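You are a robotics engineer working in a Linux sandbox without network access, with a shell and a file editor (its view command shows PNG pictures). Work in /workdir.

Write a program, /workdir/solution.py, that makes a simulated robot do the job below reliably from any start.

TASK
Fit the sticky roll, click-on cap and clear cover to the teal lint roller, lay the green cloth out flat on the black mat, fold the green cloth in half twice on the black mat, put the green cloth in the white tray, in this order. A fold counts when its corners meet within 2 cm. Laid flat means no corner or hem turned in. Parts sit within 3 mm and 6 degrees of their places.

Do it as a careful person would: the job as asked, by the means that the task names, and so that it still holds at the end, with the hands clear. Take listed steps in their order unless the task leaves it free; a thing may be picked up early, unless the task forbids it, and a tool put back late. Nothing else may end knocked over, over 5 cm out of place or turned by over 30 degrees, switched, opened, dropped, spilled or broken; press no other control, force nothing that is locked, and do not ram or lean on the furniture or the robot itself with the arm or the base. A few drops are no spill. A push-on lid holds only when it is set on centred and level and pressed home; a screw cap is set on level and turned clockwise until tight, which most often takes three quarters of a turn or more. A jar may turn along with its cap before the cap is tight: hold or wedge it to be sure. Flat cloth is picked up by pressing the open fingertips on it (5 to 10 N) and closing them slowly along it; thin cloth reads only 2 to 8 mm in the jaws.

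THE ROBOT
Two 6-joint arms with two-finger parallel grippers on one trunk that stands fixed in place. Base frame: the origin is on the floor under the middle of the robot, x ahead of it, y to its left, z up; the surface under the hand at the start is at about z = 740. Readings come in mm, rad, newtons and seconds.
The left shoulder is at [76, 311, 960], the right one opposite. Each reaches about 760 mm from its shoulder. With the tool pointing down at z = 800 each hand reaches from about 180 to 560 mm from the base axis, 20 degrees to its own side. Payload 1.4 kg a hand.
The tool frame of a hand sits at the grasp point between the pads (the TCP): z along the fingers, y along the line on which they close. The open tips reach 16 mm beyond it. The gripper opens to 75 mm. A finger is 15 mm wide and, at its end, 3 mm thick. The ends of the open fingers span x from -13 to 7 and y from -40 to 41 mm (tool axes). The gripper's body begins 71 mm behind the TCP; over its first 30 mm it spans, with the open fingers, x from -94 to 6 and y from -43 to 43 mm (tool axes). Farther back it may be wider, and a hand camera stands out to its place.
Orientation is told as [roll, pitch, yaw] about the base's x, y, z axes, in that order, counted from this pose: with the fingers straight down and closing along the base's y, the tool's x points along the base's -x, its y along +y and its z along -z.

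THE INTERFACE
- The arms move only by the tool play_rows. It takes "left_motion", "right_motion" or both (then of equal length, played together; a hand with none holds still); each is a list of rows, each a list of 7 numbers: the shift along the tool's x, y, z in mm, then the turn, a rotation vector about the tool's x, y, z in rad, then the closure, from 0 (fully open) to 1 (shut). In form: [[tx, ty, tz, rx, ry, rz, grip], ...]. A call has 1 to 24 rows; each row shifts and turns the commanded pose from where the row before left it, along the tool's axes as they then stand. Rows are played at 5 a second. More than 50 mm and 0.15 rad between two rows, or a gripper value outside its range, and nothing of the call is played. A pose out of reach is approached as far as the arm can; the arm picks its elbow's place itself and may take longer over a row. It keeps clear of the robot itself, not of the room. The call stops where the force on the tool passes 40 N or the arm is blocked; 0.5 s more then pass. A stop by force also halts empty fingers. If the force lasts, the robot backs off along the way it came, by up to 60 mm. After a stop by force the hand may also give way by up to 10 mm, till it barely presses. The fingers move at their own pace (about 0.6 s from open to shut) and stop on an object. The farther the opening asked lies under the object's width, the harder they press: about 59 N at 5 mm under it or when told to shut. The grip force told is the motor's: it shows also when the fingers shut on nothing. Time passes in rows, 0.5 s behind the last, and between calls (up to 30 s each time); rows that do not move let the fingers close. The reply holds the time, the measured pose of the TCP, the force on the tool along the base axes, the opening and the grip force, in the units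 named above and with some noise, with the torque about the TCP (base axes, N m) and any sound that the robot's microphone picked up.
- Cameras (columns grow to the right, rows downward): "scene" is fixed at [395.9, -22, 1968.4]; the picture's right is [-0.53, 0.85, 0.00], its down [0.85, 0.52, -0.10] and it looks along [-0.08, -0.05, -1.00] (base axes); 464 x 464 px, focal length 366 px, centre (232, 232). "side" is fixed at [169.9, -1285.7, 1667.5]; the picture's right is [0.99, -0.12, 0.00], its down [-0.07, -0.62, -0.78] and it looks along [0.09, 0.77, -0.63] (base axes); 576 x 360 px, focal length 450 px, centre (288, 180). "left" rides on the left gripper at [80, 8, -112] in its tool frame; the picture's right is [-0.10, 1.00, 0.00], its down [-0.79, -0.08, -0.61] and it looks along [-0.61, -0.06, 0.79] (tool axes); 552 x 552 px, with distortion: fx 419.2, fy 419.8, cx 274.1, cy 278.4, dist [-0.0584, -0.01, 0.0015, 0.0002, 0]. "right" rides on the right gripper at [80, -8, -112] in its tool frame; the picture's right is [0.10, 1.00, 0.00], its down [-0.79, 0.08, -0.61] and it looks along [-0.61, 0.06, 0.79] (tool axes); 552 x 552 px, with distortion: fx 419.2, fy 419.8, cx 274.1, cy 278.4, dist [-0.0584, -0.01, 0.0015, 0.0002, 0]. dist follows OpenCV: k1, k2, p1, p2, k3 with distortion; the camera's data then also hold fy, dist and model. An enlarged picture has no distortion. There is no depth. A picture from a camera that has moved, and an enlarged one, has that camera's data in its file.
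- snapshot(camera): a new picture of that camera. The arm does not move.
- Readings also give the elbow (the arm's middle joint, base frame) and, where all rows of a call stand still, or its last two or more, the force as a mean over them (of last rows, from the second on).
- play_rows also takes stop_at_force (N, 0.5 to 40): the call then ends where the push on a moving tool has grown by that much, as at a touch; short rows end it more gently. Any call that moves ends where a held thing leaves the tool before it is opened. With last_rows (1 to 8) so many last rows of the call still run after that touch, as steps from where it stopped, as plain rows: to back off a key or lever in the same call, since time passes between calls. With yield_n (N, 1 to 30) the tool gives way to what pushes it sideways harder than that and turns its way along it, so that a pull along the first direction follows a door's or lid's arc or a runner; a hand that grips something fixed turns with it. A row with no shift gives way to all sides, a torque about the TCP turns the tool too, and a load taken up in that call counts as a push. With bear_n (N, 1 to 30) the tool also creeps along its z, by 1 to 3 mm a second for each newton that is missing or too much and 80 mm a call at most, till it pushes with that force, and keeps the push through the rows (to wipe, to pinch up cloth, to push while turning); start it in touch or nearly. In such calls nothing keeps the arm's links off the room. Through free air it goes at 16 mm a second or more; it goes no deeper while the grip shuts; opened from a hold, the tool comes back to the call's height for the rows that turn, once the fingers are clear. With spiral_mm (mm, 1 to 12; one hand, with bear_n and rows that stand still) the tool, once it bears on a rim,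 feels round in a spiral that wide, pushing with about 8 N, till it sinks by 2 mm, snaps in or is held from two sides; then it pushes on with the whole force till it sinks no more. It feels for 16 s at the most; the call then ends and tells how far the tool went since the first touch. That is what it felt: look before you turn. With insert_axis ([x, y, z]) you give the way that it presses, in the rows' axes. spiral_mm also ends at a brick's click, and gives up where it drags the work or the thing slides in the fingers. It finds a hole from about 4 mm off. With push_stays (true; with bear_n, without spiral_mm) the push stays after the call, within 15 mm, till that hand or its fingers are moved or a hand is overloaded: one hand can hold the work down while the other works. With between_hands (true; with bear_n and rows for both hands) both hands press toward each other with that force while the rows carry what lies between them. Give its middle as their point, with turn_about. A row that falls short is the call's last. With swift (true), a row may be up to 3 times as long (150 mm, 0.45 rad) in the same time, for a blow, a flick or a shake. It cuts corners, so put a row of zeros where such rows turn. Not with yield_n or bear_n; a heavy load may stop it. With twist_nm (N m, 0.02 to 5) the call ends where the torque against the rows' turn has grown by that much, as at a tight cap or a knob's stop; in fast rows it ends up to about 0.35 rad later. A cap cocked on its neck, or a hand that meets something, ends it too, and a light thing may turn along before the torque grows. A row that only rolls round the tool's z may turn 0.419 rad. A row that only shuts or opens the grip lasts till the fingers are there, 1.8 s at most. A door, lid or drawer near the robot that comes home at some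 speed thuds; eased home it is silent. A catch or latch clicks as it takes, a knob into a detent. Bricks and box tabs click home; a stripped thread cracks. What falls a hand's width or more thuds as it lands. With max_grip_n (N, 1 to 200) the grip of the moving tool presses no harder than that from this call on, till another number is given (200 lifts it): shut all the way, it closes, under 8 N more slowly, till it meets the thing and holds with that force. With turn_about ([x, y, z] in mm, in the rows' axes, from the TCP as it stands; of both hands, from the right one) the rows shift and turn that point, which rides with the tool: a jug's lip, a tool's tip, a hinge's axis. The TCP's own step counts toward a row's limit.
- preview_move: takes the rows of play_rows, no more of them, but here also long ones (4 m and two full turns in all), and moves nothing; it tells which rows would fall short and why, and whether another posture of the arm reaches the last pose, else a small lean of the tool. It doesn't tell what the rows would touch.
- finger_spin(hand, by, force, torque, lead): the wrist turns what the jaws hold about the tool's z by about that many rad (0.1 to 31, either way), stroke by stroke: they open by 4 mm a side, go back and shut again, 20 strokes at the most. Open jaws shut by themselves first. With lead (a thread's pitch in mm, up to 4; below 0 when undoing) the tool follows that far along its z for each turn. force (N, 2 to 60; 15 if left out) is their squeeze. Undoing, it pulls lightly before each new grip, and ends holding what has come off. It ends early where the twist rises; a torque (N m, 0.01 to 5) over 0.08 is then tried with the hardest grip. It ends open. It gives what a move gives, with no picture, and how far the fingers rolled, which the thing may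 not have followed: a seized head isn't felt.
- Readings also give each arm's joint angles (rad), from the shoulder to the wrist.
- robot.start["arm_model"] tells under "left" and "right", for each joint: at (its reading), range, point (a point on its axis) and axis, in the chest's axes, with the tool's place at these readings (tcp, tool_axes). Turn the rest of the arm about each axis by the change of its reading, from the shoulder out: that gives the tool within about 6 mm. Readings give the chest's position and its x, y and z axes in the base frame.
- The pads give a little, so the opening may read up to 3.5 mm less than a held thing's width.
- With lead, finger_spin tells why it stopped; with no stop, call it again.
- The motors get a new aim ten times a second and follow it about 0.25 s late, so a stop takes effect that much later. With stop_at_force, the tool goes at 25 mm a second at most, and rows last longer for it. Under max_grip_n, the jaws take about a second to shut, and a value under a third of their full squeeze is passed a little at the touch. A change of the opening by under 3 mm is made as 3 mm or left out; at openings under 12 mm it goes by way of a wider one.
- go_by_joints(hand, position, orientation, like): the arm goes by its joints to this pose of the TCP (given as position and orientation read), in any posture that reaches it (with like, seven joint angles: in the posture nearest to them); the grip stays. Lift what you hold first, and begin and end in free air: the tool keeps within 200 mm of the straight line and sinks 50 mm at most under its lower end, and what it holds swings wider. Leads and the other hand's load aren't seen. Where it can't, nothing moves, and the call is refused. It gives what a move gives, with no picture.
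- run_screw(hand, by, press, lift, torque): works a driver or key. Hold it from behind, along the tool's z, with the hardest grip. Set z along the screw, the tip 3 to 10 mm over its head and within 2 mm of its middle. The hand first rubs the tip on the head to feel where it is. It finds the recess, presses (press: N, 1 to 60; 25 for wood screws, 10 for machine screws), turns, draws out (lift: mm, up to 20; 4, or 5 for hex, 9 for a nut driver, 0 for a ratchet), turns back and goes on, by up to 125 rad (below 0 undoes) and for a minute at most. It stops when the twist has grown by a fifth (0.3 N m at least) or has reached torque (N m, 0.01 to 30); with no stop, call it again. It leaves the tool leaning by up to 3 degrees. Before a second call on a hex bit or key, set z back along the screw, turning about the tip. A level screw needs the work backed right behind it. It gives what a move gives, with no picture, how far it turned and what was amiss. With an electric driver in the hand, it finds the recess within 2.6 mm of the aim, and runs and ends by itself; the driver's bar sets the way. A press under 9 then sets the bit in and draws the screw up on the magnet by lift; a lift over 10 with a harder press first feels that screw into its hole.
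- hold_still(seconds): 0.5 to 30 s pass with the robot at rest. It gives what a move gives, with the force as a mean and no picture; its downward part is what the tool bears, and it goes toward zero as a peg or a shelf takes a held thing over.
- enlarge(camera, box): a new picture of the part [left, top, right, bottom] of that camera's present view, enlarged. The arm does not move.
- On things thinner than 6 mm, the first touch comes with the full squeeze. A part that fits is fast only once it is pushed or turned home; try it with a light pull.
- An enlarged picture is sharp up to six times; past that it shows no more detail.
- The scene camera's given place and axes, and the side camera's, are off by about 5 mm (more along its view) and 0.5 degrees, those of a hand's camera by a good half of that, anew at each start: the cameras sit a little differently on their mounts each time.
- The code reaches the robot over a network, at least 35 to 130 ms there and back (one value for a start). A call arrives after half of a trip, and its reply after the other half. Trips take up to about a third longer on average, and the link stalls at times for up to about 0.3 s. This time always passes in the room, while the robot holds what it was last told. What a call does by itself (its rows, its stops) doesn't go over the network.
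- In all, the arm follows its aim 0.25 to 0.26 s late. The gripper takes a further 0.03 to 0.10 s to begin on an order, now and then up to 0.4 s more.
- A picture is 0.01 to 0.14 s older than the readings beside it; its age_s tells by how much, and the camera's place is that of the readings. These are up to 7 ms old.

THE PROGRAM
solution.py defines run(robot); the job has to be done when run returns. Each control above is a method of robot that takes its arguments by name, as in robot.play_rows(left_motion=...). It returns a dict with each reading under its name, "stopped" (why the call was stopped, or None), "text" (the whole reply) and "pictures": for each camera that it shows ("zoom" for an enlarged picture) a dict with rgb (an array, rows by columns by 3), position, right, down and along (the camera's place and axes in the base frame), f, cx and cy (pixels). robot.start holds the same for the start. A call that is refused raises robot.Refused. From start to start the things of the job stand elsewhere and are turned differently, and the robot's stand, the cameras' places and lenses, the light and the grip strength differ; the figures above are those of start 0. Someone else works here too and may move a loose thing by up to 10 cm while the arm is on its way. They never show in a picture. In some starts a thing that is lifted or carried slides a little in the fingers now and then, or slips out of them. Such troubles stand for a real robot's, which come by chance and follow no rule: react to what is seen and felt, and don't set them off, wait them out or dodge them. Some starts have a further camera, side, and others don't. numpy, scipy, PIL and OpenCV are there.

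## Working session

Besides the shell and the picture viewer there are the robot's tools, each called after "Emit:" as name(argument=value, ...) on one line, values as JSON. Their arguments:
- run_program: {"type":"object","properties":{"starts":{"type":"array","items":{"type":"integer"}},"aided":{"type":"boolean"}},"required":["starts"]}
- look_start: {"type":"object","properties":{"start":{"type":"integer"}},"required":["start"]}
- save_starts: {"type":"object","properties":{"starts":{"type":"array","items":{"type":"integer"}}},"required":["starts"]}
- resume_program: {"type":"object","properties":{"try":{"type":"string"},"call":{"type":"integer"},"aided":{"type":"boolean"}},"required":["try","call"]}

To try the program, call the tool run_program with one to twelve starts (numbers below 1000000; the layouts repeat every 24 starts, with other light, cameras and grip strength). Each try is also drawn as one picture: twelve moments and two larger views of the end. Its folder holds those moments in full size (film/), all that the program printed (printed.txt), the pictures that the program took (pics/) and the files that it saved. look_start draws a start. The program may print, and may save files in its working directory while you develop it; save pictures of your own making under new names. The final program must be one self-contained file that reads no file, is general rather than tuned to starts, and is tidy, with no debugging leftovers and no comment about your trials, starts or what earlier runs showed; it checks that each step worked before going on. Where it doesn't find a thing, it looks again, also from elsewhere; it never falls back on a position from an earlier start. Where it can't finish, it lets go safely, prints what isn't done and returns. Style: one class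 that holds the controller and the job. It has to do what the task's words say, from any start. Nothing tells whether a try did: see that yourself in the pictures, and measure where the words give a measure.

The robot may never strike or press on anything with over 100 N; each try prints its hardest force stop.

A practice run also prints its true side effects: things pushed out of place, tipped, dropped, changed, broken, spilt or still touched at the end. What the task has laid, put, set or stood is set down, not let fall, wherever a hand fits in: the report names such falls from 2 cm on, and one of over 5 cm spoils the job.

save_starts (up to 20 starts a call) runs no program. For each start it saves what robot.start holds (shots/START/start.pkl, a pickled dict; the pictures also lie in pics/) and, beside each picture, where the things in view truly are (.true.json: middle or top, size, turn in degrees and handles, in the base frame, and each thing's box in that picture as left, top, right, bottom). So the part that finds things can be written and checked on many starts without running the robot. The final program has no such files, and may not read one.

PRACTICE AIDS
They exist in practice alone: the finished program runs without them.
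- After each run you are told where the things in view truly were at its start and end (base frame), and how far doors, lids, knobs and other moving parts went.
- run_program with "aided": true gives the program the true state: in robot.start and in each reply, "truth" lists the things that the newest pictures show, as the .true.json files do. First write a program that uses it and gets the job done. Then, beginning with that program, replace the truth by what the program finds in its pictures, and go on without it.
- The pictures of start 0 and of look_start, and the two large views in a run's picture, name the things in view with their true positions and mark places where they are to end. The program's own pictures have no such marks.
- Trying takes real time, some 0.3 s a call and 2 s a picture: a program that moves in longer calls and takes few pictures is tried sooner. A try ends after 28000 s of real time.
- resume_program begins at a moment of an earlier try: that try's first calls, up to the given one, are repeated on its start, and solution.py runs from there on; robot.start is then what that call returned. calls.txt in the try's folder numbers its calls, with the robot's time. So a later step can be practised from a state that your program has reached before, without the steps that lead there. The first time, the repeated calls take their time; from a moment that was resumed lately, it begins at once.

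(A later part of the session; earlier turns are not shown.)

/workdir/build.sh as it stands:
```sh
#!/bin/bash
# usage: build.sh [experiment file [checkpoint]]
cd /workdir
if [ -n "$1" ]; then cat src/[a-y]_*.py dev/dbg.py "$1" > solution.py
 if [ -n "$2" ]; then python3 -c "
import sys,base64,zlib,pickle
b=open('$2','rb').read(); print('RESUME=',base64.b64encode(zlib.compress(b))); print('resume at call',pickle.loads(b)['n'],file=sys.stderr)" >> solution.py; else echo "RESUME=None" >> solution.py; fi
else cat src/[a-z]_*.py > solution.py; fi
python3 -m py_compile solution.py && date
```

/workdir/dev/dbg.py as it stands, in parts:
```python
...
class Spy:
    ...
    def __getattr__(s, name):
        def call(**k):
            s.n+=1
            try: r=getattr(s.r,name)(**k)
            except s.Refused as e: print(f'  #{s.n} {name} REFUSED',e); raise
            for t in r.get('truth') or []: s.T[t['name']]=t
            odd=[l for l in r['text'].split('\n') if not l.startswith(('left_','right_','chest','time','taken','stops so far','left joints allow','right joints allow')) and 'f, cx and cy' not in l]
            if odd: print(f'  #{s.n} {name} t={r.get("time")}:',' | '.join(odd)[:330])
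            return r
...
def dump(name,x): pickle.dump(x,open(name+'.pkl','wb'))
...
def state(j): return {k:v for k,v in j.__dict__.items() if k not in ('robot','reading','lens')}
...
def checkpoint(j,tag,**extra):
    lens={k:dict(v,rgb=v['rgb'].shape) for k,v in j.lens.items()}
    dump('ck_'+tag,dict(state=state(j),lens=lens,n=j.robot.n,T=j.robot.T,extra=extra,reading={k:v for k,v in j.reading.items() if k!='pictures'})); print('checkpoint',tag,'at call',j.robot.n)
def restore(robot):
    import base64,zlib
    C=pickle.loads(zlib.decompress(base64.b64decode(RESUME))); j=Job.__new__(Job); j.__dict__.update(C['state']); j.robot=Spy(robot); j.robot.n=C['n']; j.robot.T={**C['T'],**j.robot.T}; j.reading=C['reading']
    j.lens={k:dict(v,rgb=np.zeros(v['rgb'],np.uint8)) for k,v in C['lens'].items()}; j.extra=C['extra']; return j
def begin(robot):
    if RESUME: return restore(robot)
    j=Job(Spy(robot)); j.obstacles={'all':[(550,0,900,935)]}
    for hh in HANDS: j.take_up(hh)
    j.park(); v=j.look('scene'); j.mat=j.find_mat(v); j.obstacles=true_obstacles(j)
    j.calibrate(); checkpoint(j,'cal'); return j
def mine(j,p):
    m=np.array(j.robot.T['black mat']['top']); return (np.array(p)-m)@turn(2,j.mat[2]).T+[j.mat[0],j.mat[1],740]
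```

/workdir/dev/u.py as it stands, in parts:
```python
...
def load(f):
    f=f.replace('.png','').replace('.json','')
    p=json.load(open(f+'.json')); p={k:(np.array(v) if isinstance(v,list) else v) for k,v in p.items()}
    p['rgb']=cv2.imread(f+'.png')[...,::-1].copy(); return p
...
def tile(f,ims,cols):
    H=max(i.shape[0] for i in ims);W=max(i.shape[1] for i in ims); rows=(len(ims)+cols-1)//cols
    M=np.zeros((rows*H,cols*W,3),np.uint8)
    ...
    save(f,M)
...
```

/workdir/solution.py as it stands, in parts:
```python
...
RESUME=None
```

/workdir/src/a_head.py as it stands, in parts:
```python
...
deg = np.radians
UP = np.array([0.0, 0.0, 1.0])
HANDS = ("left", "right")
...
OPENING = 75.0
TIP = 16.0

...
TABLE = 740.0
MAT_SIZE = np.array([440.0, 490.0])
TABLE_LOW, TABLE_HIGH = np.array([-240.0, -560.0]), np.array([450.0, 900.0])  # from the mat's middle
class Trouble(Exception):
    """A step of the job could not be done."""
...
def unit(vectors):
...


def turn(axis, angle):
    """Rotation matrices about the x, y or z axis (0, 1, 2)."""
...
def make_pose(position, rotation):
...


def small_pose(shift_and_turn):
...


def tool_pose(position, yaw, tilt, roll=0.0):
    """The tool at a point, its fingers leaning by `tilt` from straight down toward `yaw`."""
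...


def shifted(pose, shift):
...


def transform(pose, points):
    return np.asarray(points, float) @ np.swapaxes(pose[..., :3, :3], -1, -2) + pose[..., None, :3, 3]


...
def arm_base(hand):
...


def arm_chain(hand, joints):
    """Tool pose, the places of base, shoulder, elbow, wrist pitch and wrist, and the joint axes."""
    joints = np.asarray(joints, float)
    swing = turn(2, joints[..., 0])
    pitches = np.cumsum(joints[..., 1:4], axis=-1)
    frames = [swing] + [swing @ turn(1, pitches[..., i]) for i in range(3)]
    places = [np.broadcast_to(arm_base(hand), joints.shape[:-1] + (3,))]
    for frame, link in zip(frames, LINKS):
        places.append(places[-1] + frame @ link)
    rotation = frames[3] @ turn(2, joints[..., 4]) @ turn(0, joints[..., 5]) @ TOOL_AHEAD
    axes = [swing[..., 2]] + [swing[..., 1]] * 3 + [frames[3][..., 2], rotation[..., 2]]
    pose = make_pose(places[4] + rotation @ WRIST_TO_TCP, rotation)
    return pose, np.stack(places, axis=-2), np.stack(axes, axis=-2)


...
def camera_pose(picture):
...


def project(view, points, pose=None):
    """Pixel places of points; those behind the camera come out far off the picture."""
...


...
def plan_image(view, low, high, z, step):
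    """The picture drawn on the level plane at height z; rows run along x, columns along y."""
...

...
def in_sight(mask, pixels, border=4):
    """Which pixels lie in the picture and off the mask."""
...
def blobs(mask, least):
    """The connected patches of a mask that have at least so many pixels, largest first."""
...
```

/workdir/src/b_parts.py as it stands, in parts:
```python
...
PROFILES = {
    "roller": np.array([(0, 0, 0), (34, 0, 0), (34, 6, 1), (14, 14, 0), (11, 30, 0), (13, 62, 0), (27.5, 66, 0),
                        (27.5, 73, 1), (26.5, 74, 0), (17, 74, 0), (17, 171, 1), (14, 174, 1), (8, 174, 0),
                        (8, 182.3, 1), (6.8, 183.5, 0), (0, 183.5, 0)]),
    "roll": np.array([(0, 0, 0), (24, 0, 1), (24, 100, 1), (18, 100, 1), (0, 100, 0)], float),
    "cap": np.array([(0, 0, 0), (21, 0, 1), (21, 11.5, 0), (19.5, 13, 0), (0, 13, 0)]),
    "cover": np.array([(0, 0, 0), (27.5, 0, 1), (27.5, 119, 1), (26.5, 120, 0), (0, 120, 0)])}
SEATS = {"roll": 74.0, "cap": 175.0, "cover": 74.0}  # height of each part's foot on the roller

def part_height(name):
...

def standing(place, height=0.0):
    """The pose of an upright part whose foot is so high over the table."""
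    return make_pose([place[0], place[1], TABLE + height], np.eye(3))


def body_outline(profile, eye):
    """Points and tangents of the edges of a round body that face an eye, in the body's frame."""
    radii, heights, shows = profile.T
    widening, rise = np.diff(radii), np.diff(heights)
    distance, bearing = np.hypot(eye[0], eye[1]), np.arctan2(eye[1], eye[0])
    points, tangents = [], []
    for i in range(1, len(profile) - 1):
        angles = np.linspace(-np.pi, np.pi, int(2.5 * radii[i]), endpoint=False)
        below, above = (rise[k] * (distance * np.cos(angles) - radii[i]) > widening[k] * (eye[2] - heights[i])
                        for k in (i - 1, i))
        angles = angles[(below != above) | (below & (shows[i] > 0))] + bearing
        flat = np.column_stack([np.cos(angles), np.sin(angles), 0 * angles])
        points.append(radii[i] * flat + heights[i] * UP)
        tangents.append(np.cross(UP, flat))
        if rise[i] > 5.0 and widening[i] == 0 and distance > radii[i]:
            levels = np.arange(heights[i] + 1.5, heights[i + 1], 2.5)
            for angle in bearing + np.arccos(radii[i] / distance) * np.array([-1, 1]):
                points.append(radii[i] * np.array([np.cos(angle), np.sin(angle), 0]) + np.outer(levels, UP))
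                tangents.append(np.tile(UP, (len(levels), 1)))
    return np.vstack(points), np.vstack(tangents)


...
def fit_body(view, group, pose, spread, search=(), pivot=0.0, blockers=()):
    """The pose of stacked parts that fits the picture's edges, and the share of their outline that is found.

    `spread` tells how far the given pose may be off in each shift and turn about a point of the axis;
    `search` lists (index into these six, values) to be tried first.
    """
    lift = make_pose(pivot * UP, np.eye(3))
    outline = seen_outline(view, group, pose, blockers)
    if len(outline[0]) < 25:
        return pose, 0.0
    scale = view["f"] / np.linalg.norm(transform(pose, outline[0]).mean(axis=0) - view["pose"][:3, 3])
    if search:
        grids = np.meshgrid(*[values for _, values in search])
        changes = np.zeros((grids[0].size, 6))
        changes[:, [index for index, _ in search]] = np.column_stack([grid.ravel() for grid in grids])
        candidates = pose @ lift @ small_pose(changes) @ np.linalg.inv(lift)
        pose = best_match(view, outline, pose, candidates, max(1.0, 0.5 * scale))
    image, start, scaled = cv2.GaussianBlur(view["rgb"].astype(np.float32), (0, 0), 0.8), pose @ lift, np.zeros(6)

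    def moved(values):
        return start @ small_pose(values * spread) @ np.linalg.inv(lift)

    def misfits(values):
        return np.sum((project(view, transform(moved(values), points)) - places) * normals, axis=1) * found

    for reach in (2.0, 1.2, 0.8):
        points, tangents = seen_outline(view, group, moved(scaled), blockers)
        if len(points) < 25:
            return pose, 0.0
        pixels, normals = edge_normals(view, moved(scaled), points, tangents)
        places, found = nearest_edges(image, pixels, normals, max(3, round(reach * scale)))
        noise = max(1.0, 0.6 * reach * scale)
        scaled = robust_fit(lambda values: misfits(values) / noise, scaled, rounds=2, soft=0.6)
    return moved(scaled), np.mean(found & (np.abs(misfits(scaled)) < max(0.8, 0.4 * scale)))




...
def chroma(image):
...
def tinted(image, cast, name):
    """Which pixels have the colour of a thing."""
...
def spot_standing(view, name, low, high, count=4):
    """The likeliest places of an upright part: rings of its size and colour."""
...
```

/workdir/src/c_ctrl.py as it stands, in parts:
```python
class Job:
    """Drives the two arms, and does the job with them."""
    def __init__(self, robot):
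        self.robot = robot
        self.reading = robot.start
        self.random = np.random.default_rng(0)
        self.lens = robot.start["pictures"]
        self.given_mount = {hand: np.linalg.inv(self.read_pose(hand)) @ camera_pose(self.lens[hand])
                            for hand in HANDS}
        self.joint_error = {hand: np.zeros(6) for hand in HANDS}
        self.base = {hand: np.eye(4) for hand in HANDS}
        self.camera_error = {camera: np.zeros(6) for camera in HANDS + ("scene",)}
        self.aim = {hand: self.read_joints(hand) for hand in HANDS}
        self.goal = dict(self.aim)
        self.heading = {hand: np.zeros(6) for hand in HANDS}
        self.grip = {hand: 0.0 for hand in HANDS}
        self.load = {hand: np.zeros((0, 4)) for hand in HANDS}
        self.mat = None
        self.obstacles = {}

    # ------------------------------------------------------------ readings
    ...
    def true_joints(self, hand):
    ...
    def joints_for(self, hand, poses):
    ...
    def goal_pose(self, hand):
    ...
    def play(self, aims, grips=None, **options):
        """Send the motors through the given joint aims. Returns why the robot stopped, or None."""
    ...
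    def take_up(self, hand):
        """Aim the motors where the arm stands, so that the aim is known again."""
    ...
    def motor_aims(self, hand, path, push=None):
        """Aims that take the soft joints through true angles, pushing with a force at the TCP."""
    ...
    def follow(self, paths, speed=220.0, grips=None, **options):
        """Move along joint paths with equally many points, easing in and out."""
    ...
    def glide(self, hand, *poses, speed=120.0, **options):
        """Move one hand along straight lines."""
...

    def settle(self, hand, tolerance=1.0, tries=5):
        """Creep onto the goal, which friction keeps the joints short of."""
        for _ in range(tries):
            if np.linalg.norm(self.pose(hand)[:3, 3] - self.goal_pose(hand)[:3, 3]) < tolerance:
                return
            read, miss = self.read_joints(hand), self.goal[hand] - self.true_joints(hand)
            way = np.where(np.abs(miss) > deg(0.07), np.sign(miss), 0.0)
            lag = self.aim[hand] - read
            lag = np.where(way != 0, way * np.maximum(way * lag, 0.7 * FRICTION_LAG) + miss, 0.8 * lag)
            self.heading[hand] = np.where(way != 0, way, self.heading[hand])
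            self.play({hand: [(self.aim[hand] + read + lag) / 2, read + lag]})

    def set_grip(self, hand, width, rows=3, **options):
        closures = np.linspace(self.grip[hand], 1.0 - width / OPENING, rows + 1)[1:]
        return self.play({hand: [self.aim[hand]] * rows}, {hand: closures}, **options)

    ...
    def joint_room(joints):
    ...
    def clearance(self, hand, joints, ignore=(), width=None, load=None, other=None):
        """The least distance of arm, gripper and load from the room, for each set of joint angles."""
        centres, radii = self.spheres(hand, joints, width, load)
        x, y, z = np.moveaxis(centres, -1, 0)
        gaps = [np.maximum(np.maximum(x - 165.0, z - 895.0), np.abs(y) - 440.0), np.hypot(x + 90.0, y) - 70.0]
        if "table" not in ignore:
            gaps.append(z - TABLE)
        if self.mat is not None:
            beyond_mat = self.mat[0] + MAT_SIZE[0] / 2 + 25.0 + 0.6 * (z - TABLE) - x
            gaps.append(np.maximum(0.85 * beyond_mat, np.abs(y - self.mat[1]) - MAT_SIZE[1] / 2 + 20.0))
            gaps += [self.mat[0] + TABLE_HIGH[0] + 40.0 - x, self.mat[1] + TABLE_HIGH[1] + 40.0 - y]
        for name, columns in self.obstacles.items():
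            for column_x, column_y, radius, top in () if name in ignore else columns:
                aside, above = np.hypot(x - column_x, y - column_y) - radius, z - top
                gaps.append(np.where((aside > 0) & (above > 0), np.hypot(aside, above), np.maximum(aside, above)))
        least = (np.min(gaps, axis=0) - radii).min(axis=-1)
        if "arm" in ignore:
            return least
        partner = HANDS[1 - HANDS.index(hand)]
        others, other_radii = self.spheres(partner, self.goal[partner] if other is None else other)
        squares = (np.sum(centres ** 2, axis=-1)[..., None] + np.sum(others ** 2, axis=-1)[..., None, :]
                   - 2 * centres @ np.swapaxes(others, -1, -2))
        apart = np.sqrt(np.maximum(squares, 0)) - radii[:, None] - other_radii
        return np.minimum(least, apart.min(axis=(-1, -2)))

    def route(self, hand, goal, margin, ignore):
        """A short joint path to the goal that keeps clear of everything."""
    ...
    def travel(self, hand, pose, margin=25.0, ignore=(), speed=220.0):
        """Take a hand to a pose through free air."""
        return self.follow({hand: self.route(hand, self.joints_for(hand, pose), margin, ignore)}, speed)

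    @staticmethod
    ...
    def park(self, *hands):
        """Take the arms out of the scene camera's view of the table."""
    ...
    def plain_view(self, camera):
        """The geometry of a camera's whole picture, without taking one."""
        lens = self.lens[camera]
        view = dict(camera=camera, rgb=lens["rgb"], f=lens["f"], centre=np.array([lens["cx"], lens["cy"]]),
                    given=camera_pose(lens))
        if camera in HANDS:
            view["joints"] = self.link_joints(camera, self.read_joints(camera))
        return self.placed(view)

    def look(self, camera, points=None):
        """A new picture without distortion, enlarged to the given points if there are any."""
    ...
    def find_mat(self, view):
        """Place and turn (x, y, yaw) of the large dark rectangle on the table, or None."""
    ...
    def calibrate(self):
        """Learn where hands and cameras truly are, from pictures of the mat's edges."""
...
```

```bash
cd /workdir && python3 - <<'E'
import re
s=open('src/b_parts.py').read()
s=s.replace('''def standing(place, height=0.0):
    """The pose of an upright part whose foot is so high over the table."""
    return make_pose([place[0], place[1], TABLE + height], np.eye(3))
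''','''def standing(place, height=0.0, yaw=0.0):
    """The pose of an upright part whose foot is so high over the table."""
    return make_pose([place[0], place[1], TABLE + height], turn(2, yaw))


def around(place, radius, low, high):
    """The corners of an upright box about a place, between two heights over the table."""
    return np.array([[place[0] + x, place[1] + y, TABLE + z]
                     for x in (-radius, radius) for y in (-radius, radius) for z in (low, high)])


def part_spheres(name):
    """Small spheres (x, y, z, radius) that line a part's surface."""
    radii, heights, _ = PROFILES[name].T
    levels = np.linspace(6.5, heights[-1] - 6.5, int(heights[-1] / 25) + 1)
    angles = np.linspace(0, 2 * np.pi, 8, endpoint=False)
    return np.array([[radius * np.cos(angle), radius * np.sin(angle), z, 6.5]
                     for z, radius in zip(levels, np.interp(levels, heights, radii) - 5.0) for angle in angles])


def nominal_holds(name):
    """Ways to hold an upright part, as poses of the tool in the part's frame."""
    _, height, pad = GRIPS[name]
    poses = tool_pose([0.0, 0.0, height], 0.0, deg(np.arange(10, 71, 5)))
    return shifted(poses, -poses[:, :3, :3] @ pad)
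''')
s=s.replace('''SEATS = {''','''# Where each part is held: its width and the height there, and the point of the tool that goes to its axis.
GRIPS = {"roller": (34.0, 150.0, (-3, 0, 0)), "roll": (48.0, 70.0, (-3, 0, 0)),
         "cap": (42.0, 8.0, (-1, 0, 12)), "cover": (55.0, 88.0, (-3, 0, 0))}
SEATS = {''')
s=s.replace('''    `spread` tells how far the given pose may be off in each shift and turn about a point of the axis;
    `search` lists (index into these six, values) to be tried first.''','''    `spread` tells how far the given pose may be off in each shift and turn about a point of the axis,
    and how far the body may be squeezed along its y; `search` lists (index into these, values) to try first.''')
s=s.replace("pose @ lift, np.zeros(6)","pose @ lift, np.zeros(7)")
s=s.replace('''        return start @ small_pose(values * spread) @ np.linalg.inv(lift)
''','''        squeeze = np.diag(1.0 + values[6] * spread[6] * np.array([1, -1, 0, 0]))
        return start @ small_pose((values * spread)[:6]) @ squeeze @ np.linalg.inv(lift)
''')
s=s.replace('''    return moved(scaled), np.mean(found''','''    return moved(np.append(scaled[:6], 0.0)), np.mean(found''')
open('src/b_parts.py','w').write(s)

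s=open('src/a_head.py').read()
s=s.replace('''def transform(pose, points):''','''def backed(pose, distance):
    """A tool pose drawn back along the fingers."""
    return shifted(pose, -distance * pose[..., :3, 2])


def transform(pose, points):''')
s=s.replace('''def arm_chain(hand, joints):''','''def bearing(hand, place):
    """The direction in which an arm reaches for a place."""
    away = np.asarray(place)[..., :2] - arm_base(hand)[:2]
    return np.arctan2(away[..., 1], away[..., 0])


def arm_chain(hand, joints):''')
open('src/a_head.py','w').write(s)
s=open('src/b_parts.py').read()
s=s.replace("distance, bearing = np.hypot","distance, facing = np.hypot").replace("] + bearing\n","] + facing\n").replace("in bearing + np.arccos","in facing + np.arccos")
open('src/b_parts.py','w').write(s)

s=open('src/c_ctrl.py').read()
a=s.index('    def settle('); b=s.index('    def set_grip(')
s=s[:a]+'''    def settle(self, hand, pose, tolerance):
        """Make up for what friction leaves the hand short of a pose."""
        for _ in range(3):
            miss = pose[:3, 3] - self.pose(hand)[:3, 3]
            if not tolerance < np.linalg.norm(miss) < 8.0:
                return
            self.step(hand, shifted(self.goal_pose(hand), 0.8 * miss))

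'''+s[b:]
s=s.replace('''    def settle(''','''    def step(self, hand, pose):
        """Move one hand a short way, in a single row."""
        return self.play({hand: self.motor_aims(hand, self.joints_for(hand, pose[None]))})

    def push_down(self, hand, forces):
        """Push down where the hand stands, with one force after the other."""
        path = np.tile(self.goal[hand], (len(forces), 1))
        return self.play({hand: self.motor_aims(hand, path, -np.outer(forces, UP))})

    def settle(''')
s=s.replace('''        if "table" not in ignore:
            gaps.append(z - TABLE)
''','''        gaps.append(z - TABLE + 30.0 * (radii < 10.0) * ("table" in ignore))
''')
s=s.replace('''        self.mat = None
        self.obstacles = {}
''','''        self.cast = {camera: np.median(chroma(lens["rgb"]), axis=(0, 1)) for camera, lens in self.lens.items()}
        self.mat = None
        self.obstacles = {}
        self.places = {}
        self.fitted = []
        self.held, self.hold = None, None
''')
s=s.replace('''                    given=camera_pose(lens))''','''                    given=camera_pose(lens), cast=self.cast[camera])''')
s=s.replace('''        return self.follow({hand: self.route(hand, self.joints_for(hand, pose), margin, ignore)}, speed)
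''','''        stopped = self.follow({hand: self.route(hand, self.joints_for(hand, pose), margin, ignore)}, speed)
        if stopped:
            raise Trouble("the %s arm was stopped on its way: %s" % (hand, stopped))
''')
open('src/c_ctrl.py','w').write(s)
E
cat > src/d_roller.py <<'E'

    # ------------------------------------------------------------ finding the parts

    def group(self, name):
        """A part with whatever is fitted to it, as [(name, height)]."""
        return [(name, 0.0)] + [(part, SEATS[part]) for part in self.fitted if name == "roller"]

    def note(self, name, place):
        """Remember where a part stands, and keep clear of it."""
        self.places[name] = place
        self.obstacles[name] = [(place[0], place[1], radius, TABLE + foot + top) for part, foot in self.group(name)
                                for (radius, top, _), above in zip(PROFILES[part], PROFILES[part][1:])
                                if above[0] < radius]

    def forget(self, name):
        self.places.pop(name, None)
        self.obstacles.pop(name, None)

    def measure(self, view, name, place, reach):
        """The place of an upright part near a given one, and the share of its outline that is seen there."""
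        steps = np.arange(-reach, reach + 1.0, 1.5)
        blockers = [(part, standing(spot, height)) for other, spot in self.places.items() if other != name
                    for part, height in self.group(other)]
        if self.held:
            blockers.append((self.held, self.held_pose()))
        pose, share = fit_body(view, self.group(name), standing(place), np.array([5, 5, 0.7, 0.003, 0.003, 0, 0]),
                               [(0, steps), (1, steps)], blockers=blockers)
        return pose[:2, 3], share

    def find(self, view, name, low, high):
        """Look for an upright part in a region of the table, and note it if it is there."""
        for spot in spot_standing(view, name, low, high):
            place, share = self.measure(view, name, spot, 6.0)
            if 0.3 < share < 0.65:
                closer = self.look(view["camera"], around(place, 50.0, 0.0, part_height(name)))
                place, share = self.measure(closer, name, place, 3.0)
            if share > 0.5:
                self.note(name, place)
                return True
        return False

    def watch(self, hand, target):
        """Take a hand to where its camera sees a point from above; returns whether there is such a place."""
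        mount = self.given_mount[hand]
        yaws, tilts, distances = np.meshgrid(deg(np.arange(-40, 41, 20)), deg([-15, 0, 15, 30]), [330, 400, 470])
        turned = tool_pose(np.zeros(3), bearing(hand, target) + yaws.ravel(), tilts.ravel())
        cameras = turned @ mount
        sight = unit(cameras[:, :3, 2] - 0.3 * cameras[:, :3, 1])
        poses = shifted(turned, target - sight * distances.reshape(-1, 1) - cameras[:, :3, 3])
        joints = self.joints_for(hand, poses)
        usable = (self.joint_room(joints) > 0.08) & (self.clearance(hand, joints) > 30.0) & (poses[:, 2, 3] > TABLE + 215)
        if usable.any():
            self.travel(hand, poses[np.where(usable, np.abs(yaws + tilts).ravel(), np.inf).argmin()])
        return usable.any()

    def survey(self):
        """Find the parts that stand on the table, and the cloth. Returns the names of missing parts."""
        self.park()
        missing = [name for name in PROFILES if name not in self.fitted and name != self.held]
        middle, low, high = self.mat[:2], self.mat[:2] + TABLE_LOW, self.mat[:2] + TABLE_HIGH
        for index, offset in enumerate(([90, 480], [0, 0], [90, -330])):
            if missing or index == 0:
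                view = self.look("scene", around(middle + offset, 310.0, 0.0, 100.0))
                if index == 0:
                    self.note_cloth(view)
                missing = [name for name in missing if not self.find(view, name, low, high)]
        guesses = [self.places[name] for name in missing if name in self.places]
        for target in guesses + [middle + offset for offset in ([150, 350], [100, 560], [-60, 700], [50, 100])]:
            if missing and self.watch("left", np.append(target, TABLE + 40.0)):
                view = self.look("left")
                missing = [name for name in missing if not self.find(view, name, target - 220.0, target + 220.0)]
        for name in missing:
            self.forget(name)
        return missing

    # ------------------------------------------------------------ handling the parts

    def held_pose(self):
        return self.pose("left") @ np.linalg.inv(self.hold)

    @staticmethod
    def jaw_width(name):
        return min(OPENING, GRIPS[name][0] + 26.0)

    def ways(self, name, place, holds, stages=((0.0, 0.0), (30.0, 0.0)), ignore=()):
        """For each hold the best yaw, and its merit, to take a part through stages (height, twist) over a place.

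        The hand comes to and leaves the first stage along its fingers. A merit of zero is no way.
        """
        swings = deg(np.arange(-75, 76, 15))
        yaws = bearing("left", place) + swings
        poses = [standing(place, height, yaws + twist)[:, None] @ holds for height, twist in stages]
        joints = self.joints_for("left", np.array(poses + [backed(poses[0], way) for way in (30.0, 60.0, 90.0)]))
        room = self.joint_room(joints).min(axis=0)
        gap = self.clearance("left", joints, (name, "table", "arm") + ignore, self.jaw_width(name), np.zeros((0, 4)))
        gap = gap.min(axis=0)
        merit = np.minimum(gap, 20.0) / 20.0 + np.minimum(room, 0.25) / 0.25 + 1.0 - np.abs(swings)[:, None] / 2.0
        merit *= (gap > 6.0) & (room > 0.04)
        return yaws[merit.argmax(axis=0)], merit.max(axis=0)

    def take(self, name, hold, yaw):
        """Pick up an upright part."""
        self.set_grip("left", self.jaw_width(name), rows=2, max_grip_n=200)
        place = self.places[name]
        self.travel("left", backed(standing(place, 0.0, yaw) @ hold, 90.0), margin=20.0)
        place, share = self.measure(self.look("left", around(place, 60.0, 0.0, part_height(name))), name, place, 12.0)
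        if share < 0.4:
            raise Trouble("the %s is no longer where it was" % name)
        grasp = standing(place, 0.0, yaw) @ hold
        if self.glide("left", backed(grasp, 45.0), grasp, speed=90.0):
            raise Trouble("the hand met something on its way to the %s" % name)
        self.settle("left", grasp, 1.5 if name == "cap" else 3.0)
        self.set_grip("left", 0.0, rows=1, max_grip_n=GENTLE_GRIP)
        self.set_grip("left", 0.0, rows=2)
        if abs(self.width("left") + 1.0 - GRIPS[name][0]) > 4.0:
            raise Trouble("the fingers missed the %s" % name)
        tool = self.pose("left")
        ahead = unit(np.cross(tool[:3, 1], UP))
        away = tool[:3, 3] - np.append(place, TABLE)
        self.adopt_hold(name, tool_pose([away @ ahead, 0.0, away[2]], 0.0, np.arctan2(tool[:3, 2] @ ahead, -tool[2, 2])))
        self.forget(name)
        self.glide("left", shifted(self.goal_pose("left"), 30.0 * UP), speed=90.0)
        self.check_held()

    def adopt_hold(self, name, hold):
        self.held, self.hold = name, hold
        spheres = part_spheres(name)
        self.load["left"] = np.column_stack([transform(np.linalg.inv(hold), spheres[:, :3]), spheres[:, 3]])

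    def check_held(self):
        if self.width("left") < 5.0:
            name, self.held, self.load["left"] = self.held, None, np.zeros((0, 4))
            raise Trouble("the %s slipped out of the fingers" % name)

    def inspect_held(self, view):
        """See how the part sits in the fingers."""
        self.check_held()
        name = self.held
        search = [(0, np.arange(-9, 10, 1.5)), (2, np.arange(-24, 7, 1.5)), (4, deg(np.arange(-16, 17, 2)))]
        pose, share = fit_body(dict(view, mask=0 * view["mask"]), [(name, 0.0)], view["tool"] @ np.linalg.inv(self.hold),
                               np.array([1.0, 0.5, 1.0, 0.01, 0.03, 0.0, 0.02]), search, self.hold[2, 3])
        if share > 0.35:
            self.adopt_hold(name, np.linalg.inv(pose) @ view["tool"])

    def let_go(self):
        """Open the fingers and draw them back from the part."""
        width = self.jaw_width(self.held) if self.held else OPENING
        self.set_grip("left", self.width("left") + 4.0, rows=2, max_grip_n=200)
        self.set_grip("left", width, rows=2)
        self.held, self.load["left"] = None, np.zeros((0, 4))
        self.glide("left", backed(self.goal_pose("left"), 80.0), speed=100.0)

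    def set_down(self, spots):
        """Stand the held part at the first of these places that the hand can reach."""
        name = self.held
        for spot in spots:
            (yaw,), (merit,) = self.ways(name, spot, self.hold[None])
            if merit > 0:
                self.travel("left", standing(spot, 30.0, yaw) @ self.hold, margin=20.0)
                self.inspect_held(self.look("left"))
                self.glide("left", *[standing(spot, height, yaw) @ self.hold for height in (15.0, -3.0)], speed=50.0)
                self.check_held()
                self.note(name, self.held_pose()[:2, 3])
                self.let_go()
                return
        raise Trouble("there is no room to set the %s down" % name)

    def spots(self, name):
        """Free places for a part, best first: well off the mat for the roller, on the mat for the others."""
        grid = np.mgrid[-180:300:20, -100:790:20].reshape(2, -1).T
        places = self.mat[:2] + grid
        merit = self.spot_merit(name, places)
        return places[np.argsort(-merit)[:min(40, np.sum(merit > 0))]]

    def spot_merit(self, name, places):
        columns = np.array([column for other, columns in self.obstacles.items() if other != name for column in columns])
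        gap = np.min(np.linalg.norm(places[:, None] - columns[:, :2], axis=2) - columns[:, 2], axis=1)
        reach = np.linalg.norm(places - arm_base("left")[:2], axis=1)
        off_mat = places[:, 1] - self.mat[1] - MAT_SIZE[1] / 2
        scene = self.plain_view("scene")
        seen = in_sight(np.zeros(scene["rgb"].shape[:2]), project(scene, np.insert(places, 2, TABLE + 190.0, axis=1)))
        merit = 300.0 + np.minimum(gap, 140.0) - np.abs(reach - 435.0) + 25.0 * seen - 0.05 * np.abs(off_mat)
        return merit * (gap > 65.0) * (np.abs(reach - 440.0) < 80.0) * (off_mat > 220.0 if name == "roller" else off_mat < 0.0)

    def move(self, name, depth=0):
        """Carry a part to a free place, or else one that is in its way."""
        holds, place = nominal_holds(name), self.places[name]
        others = [other for other in self.places if other != name and len(self.group(other)) == 1]
        for ignore in [(), ("cloth",)] + [("cloth", other) for other in others] + [("cloth", *others)]:
            yaws, merits = self.ways(name, place, holds, ignore=ignore)
            if merits.max() > 0 and len(ignore) < 2:
                best = np.argmax((merits - 0.05 * np.abs(np.arange(len(holds)) - 3)) * (merits > 0))
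                self.take(name, holds[best], yaws[best])
                return self.set_down(self.spots(name))
            if merits.max() > 0 and depth < 2:
                return self.move(min(ignore[1:], key=lambda other: np.linalg.norm(self.places[other] - place)), depth + 1)
        raise Trouble("the %s is out of reach" % name)

    # ------------------------------------------------------------ the lint roller

    @staticmethod
    def descent(name):
        """Heights and twists by which a part goes on: fine steps down to its entry, then long ones."""
        heights = np.arange(206.0, max(SEATS[name], 161.0), -3.5)
        rest = heights[-1] - SEATS[name]
        heights = np.append(heights, np.linspace(heights[-1], SEATS[name] - 1.5, int(rest / 22) + 2)[1:])
        return list(zip(heights, deg(2.0) * (np.arange(len(heights)) - 8)))

    def sight(self, yaw):
        """Hold the part beside the roller's top, and measure both in one picture."""
        place = self.places["roller"]
        spots = [place + (turn(2, yaw) @ [-45.0, side, 0.0])[:2] for side in (70.0, -70.0)]
        poses = np.array([standing(spot, 206.0, yaw) @ self.hold for spot in spots])
        joints = self.joints_for("left", poses)
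        merits = np.minimum(self.clearance("left", joints), 30.0) / 300.0 + self.joint_room(joints)
        self.travel("left", poses[merits.argmax()], margin=20.0)
        view = self.look("left")
        self.inspect_held(view)
        place, share = self.measure(view, "roller", place, 12.0)
        if share < 0.4:
            raise Trouble("the roller is no longer where it was")
        self.note("roller", place)

    def lower_on(self, yaw):
        """Twist the held part down onto the roller; returns whether it got to its seat.

        The twist keeps every joint moving one way, so that friction leaves a steady error to steer against.
        """
        stages = [standing(self.places["roller"], height, yaw + twist) for height, twist in self.descent(self.held)]
        self.glide("left", shifted(stages[0], 6.0 * UP) @ self.hold, speed=100.0)
        bias = np.zeros(3)
        for stage in stages:
            stopped = self.step("left", shifted(stage @ self.hold, bias))
            self.check_held()
            miss = self.held_pose()[:3, 3] - stage[:3, 3]
            if stopped or miss[2] > 6.0:
                self.glide("left", stages[0] @ self.hold, speed=60.0)
                return False
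            bias[:2] -= 0.6 * np.clip(miss[:2], -2.5, 2.5)
        return True

    def press_home(self, forces):
        """Push the held part down, harder each time, till it is heard to snap."""
        self.set_grip("left", 0.0, rows=2, max_grip_n=FIRM_GRIP)
        self.goal["left"], pushing, snapped = self.true_joints("left"), 0.0, False
        for force in forces:
            stopped = self.push_down("left", np.linspace(pushing, force, 3)[1:])
            pushing, snapped = 0.0 if stopped else force, "heard" in self.reading["text"]
            if stopped or snapped:
                break
        self.push_down("left", np.linspace(pushing, 0.0, 4)[1:])
        return snapped

    def height_on_roller(self, name):
        """How far above its seat the hand's camera sees a part on the roller, or None if it isn't there."""
        view = self.look("left", around(self.places["roller"], 45.0, 0.0, 230.0))
        roller = standing(self.places["roller"])
        fits = [fit_body(view, self.group("roller") + [(name, SEATS[name] + rise)], roller,
                         np.array([3, 3, 0.7, 0.003, 0.003, 0, 0]), [(axis, np.arange(-6, 7, 1.5)) for axis in (0, 1)])
                for rise in (0.0,)]
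        roller = standing(fits[0][0][:2, 3])
        pose, share = fit_body(view, [(name, 0.0)], shifted(roller, SEATS[name] * UP), np.array([0.7, 0.7, 3, 0.01, 0.01, 0, 0]),
                               [(2, np.arange(-2.0, 112.0))],
                               blockers=[(part, shifted(roller, height * UP)) for part, height in self.group("roller")])
        return pose[2, 3] - TABLE - SEATS[name] if share > 0.4 else None

    def fit(self, name):
        """Take a part and fit it to the roller, or first bring it to where that can be done."""
        holds, stages = nominal_holds(name)[:9], self.descent(name)
        yaws, merits = self.ways(name, self.places["roller"], holds, [stages[-1], stages[0]], ("roller",))
        pick_yaws, pick_merits = self.ways(name, self.places[name], holds)
        total = (merits + pick_merits - 0.08 * np.abs(np.arange(len(holds)) - 3)) * (merits * pick_merits > 0)
        if merits.max() == 0:
            raise Trouble("the roller is out of reach")
        if total.max() == 0:
            return self.move(name)
        best = total.argmax()
        self.take(name, holds[best], pick_yaws[best])
        for _ in range(4):
            self.sight(yaws[best])
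            (yaw,), (merit,) = self.ways(name, self.places["roller"], self.hold[None], [stages[-1], stages[0]], ("roller",))
            if merit == 0:
                raise Trouble("the %s has turned too far in the fingers" % name)
            if self.lower_on(yaw):
                break
        else:
            raise Trouble("the %s would not go on" % name)
        snapped = self.press_home([4.0] if name == "roll" else [9.0, 14.0, 19.0, 24.0])
        self.let_go()
        rise = self.height_on_roller(name)
        print(name, snapped, rise)
        if rise is None or rise > 2.5:
            raise Trouble("the %s is not on its seat" % name)
        self.fitted.append(name)
        self.note("roller", self.places["roller"])

    def withdraw(self):
        """After trouble, draw the left hand back from whatever it is at."""
        if self.held and self.width("left") > 5.0:
            return
        self.held = None
        self.load["left"] = np.zeros((0, 4))
        if self.clearance("left", self.goal["left"]) < 10.0:
            self.let_go()

    def assemble(self):
        """Fit roll, cap and cover to the roller, in this order."""
        for _ in range(16):
            todo = [name for name in SEATS if name not in self.fitted]
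            if not todo:
                return
            try:
                missing = self.survey()
                if self.held:
                    self.set_down(self.spots(self.held))
                elif missing:
                    raise Trouble("the %s is not to be seen" % missing[0])
                elif not self.fitted and self.spot_merit("roller", self.places["roller"][None])[0] == 0:
                    self.move("roller")
                else:
                    self.fit(todo[0])
            except Trouble as trouble:
                print("Trouble:", trouble)
                self.withdraw()
        raise Trouble("the lint roller could not be put together")

    def note_cloth(self, view):
        """Keep clear of the cloth, which may be heaped up toward its middle."""
        low, step = self.mat[:2] + TABLE_LOW, 5.0
        plan = plan_image(view, low, self.mat[:2] + TABLE_HIGH, TABLE + 10.0, step)
        patches = blobs(tinted(plan, view["cast"], "cloth"), 100)
        if patches:
            inward = step * ndimage.distance_transform_edt(np.any(patches, axis=0))[::5, ::5]
            self.obstacles["cloth"] = [(*(low + 5 * step * index), 15.0, TABLE + min(20.0 + 1.2 * inward[tuple(index)], 70.0))
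                                       for index in np.argwhere(inward > 0)]

    def prepare(self):
        """Find the mat and calibrate arms and cameras."""
        self.obstacles = {"unseen": [(550.0, 0.0, 900.0, TABLE + 195.0)]}
        for hand in HANDS:
            self.take_up(hand)
        self.park()
        self.mat = self.find_mat(self.look("scene"))
        if self.mat is None:
            raise Trouble("the mat is not to be seen")
        if not self.survey():
            del self.obstacles["unseen"]
        self.calibrate()
        self.obstacles.pop("unseen", None)
E
sed -i 's/^TIP = 16.0/TIP = 16.0\nGENTLE_GRIP, FIRM_GRIP = 10.0, 28.0  # N/' src/a_head.py
python3 - <<'E'
s=open('/workdir/dev/dbg.py').read()
a=s.index('def begin(')
s=s[:a]+'''def begin(robot):
    if RESUME: return restore(robot)
    j=Job(Spy(robot)); j.prepare(); checkpoint(j,'cal'); return j
def mine(j,p):
    m=np.array(j.robot.T['black mat']['top']); return (np.array(p)-m)@turn(2,j.mat[2]).T+[j.mat[0],j.mat[1],740]
NAMES={'roller':'teal lint roller','roll':'sticky roll','cap':'click-on cap','cover':'clear cover','cloth':'green cloth'}
VIEWS=[]; LOG=open('log.txt','w')
def log(*a): print(*a,file=LOG,flush=True)
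def trace(name,post=None):
    f=getattr(Job,name)
    def g(self,*a,**k):
        self.stack=getattr(self,'stack',[])+[name]
        try: r=f(self,*a,**k)
        finally: self.stack=self.stack[:-1]
        if post: post(self,r,*a,**k)
        return r
    setattr(Job,name,g)
def keep(j,v,*a):
    if 'calibrate' in j.stack: return
    v['tag']=f"{j.robot.n} {'/'.join(j.stack[-2:])}"; VIEWS.append(dict(v,truth=dict(j.robot.T),held=j.held,hold=j.hold,fitted=list(j.fitted),places=dict(j.places),width=j.width('left')))
def say(j,*a): log(f"#{j.robot.n} t={j.reading['time']:.0f}",*a)
trace('look',keep); trace('calibrate')
def guarded(f):
    def run(robot):
        j=None
        try: j=begin(robot); f(j)
        except Exception: traceback.print_exc(limit=-3); log(traceback.format_exc())
        if j: dump('data',dict(state=state(j),v=VIEWS))
    return run
'''
s=s.replace("'stops so far',","").replace("odd=[l for l in r['text'].split('\\n') if not l.startswith((","odd=[l for l in r['text'].split('\\n') if not l.startswith(('stops so far',")
s=s.replace("if odd: print(","if odd: log(").replace("print(f'  #{s.n} {name} REFUSED',e)","log(f'  #{s.n} {name} REFUSED',e)").replace("print('checkpoint',tag","log('checkpoint',tag")
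open('/workdir/dev/dbg.py','w').write(s)
E
cat > dev/tr_asm.py <<'E'
def terr(j,n,p):
    t=j.robot.T.get(NAMES[n]); return '' if t is None else np.array(p[:2])-mine(j,t['centre'])[:2]
def holdinfo(H): return f"hold u,y,v {H[:3,3]} tilt {np.degrees(np.arctan2(H[0,2],-H[2,2])):.1f} roll {np.degrees(H[2,1]):.1f}"
trace('measure',lambda j,r,v,n,*a: say(j,'measure',v['camera'],n,r[0],round(r[1],2),terr(j,n,r[0])) if v['camera']!='scene' or r[1]<.6 else 0)
trace('survey',lambda j,r: say(j,'survey missing',r,{k:p.round() for k,p in j.places.items()}))
trace('take',lambda j,r,n,*a: say(j,'took',n,j.width('left'),holdinfo(j.hold)))
trace('inspect_held',lambda j,r,*a: say(j,'inspect',holdinfo(j.hold)))
trace('step',lambda j,r,*a: log('     ',j.held_pose()[:3,3]-[*j.places['roller'],740],j.force('left')) if 'lower_on' in j.stack else 0)
trace('push_down',lambda j,r,h,f: say(j,' push',f[-1],j.held_pose()[:3,3]-[*j.places['roller'],740],j.force('left'),j.width('left')) if j.held else 0)
trace('lower_on',lambda j,r,*a: say(j,'lower_on',r)); trace('sight'); trace('set_down',lambda j,r,*a: say(j,'set down'))
trace('height_on_roller',lambda j,r,n: say(j,'height',n,r,j.robot.T.get(NAMES[n]),j.robot.T.get(NAMES['roller'],{}).get('centre')))
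trace('withdraw',lambda j,r: say(j,'withdraw'))
trace('fit',lambda j,r,n: checkpoint(j,n))
E
cat dev/tr_asm.py > dev/exp_a.py; cat >> dev/exp_a.py <<'E'
@guarded
def run(j): j.assemble(); j.park()
E
./build.sh dev/exp_a.py
```

```text
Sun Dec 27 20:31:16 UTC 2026
```

Emit:
run_program(starts=[0,1], aided=true)

```text
start 0: the program ran to its end; ended at 325 s after 215 calls; force stops 0; side effects: none; picture: runs/018_start0/film.png
truly, at the start (base frame, mm): teal lint roller middle [488.0, 79.0, 832.0], turned -100.0 degrees; sticky roll middle [644.0, 99.0, 790.0], turned -118.0 degrees; clear cover middle [478.0, 184.0, 800.0], turned -87.0 degrees; click-on cap middle [652.0, 204.0, 746.0], turned 73.0 degrees; green cloth middle [329.0, 167.0, 762.0], its own corners [[237.0, 199.0, 747.0], [329.0, 122.0, 741.0], [275.0, 91.0, 776.0], [427.0, 289.0, 746.0]], 23% lying open; black mat top [475.0, -205.0, 740.0], turned -90.0 degrees; cloth tray top [385.0, -585.0, 744.0], turned -90.0 degrees
truly, at the end (base frame, mm): teal lint roller middle [447.0, 491.0, 832.0], turned -44.0 degrees; sticky roll middle [446.0, 490.0, 864.0], turned -68.0 degrees; clear cover middle [446.0, 490.0, 874.0], turned -27.0 degrees; click-on cap middle [447.0, 491.0, 921.0], turned 127.0 degrees; green cloth middle [329.0, 167.0, 762.0], its own corners [[237.0, 199.0, 747.0], [329.0, 122.0, 741.0], [275.0, 91.0, 776.0], [427.0, 289.0, 746.0]], 23% lying open; black mat top [475.0, -205.0, 740.0], turned -90.0 degrees; cloth tray top [385.0, -585.0, 744.0], turned -90.0 degrees; white tray middle [385.0, -585.0, 752.0], turned -90.0 degrees
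roll False -0.3180349571756551
cap True -0.7933975189331477
cover False -0.977813248919233

start 1: the program ran to its end; ended at 313 s after 200 calls; force stops 0; side effects: none; picture: runs/018_start1/film.png
truly, at the start (base frame, mm): teal lint roller middle [517.0, 256.0, 832.0], turned -90.0 degrees; sticky roll middle [554.0, 386.0, 790.0], turned -176.0 degrees; clear cover middle [763.0, 245.0, 800.0], turned -118.0 degrees; click-on cap middle [592.0, 293.0, 746.0], turned 97.0 degrees; green cloth middle [345.0, 325.0, 762.0], its own corners [[265.0, 375.0, 749.0], [332.0, 283.0, 741.0], [306.0, 234.0, 775.0], [436.0, 426.0, 742.0]], 23% lying open; black mat top [475.0, -55.0, 740.0], turned -90.0 degrees; cloth tray top [385.0, -435.0, 744.0], turned -90.0 degrees
truly, at the end (base frame, mm): teal lint roller middle [391.0, 580.0, 832.0], turned -43.0 degrees; sticky roll middle [391.0, 579.0, 864.0], turned -129.0 degrees; clear cover middle [391.0, 578.0, 874.0], turned -79.0 degrees; click-on cap middle [391.0, 580.0, 921.0], turned 145.0 degrees; green cloth middle [345.0, 325.0, 762.0], its own corners [[265.0, 375.0, 749.0], [332.0, 283.0, 741.0], [306.0, 234.0, 775.0], [436.0, 426.0, 742.0]], 23% lying open; black mat top [475.0, -55.0, 740.0], turned -90.0 degrees; cloth tray top [385.0, -435.0, 744.0], turned -90.0 degrees; white tray middle [385.0, -435.0, 752.0], turned -90.0 degrees
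roll False -0.16405339010270836
cap True -0.7799322993572559
cover False -0.4281902513650948
```

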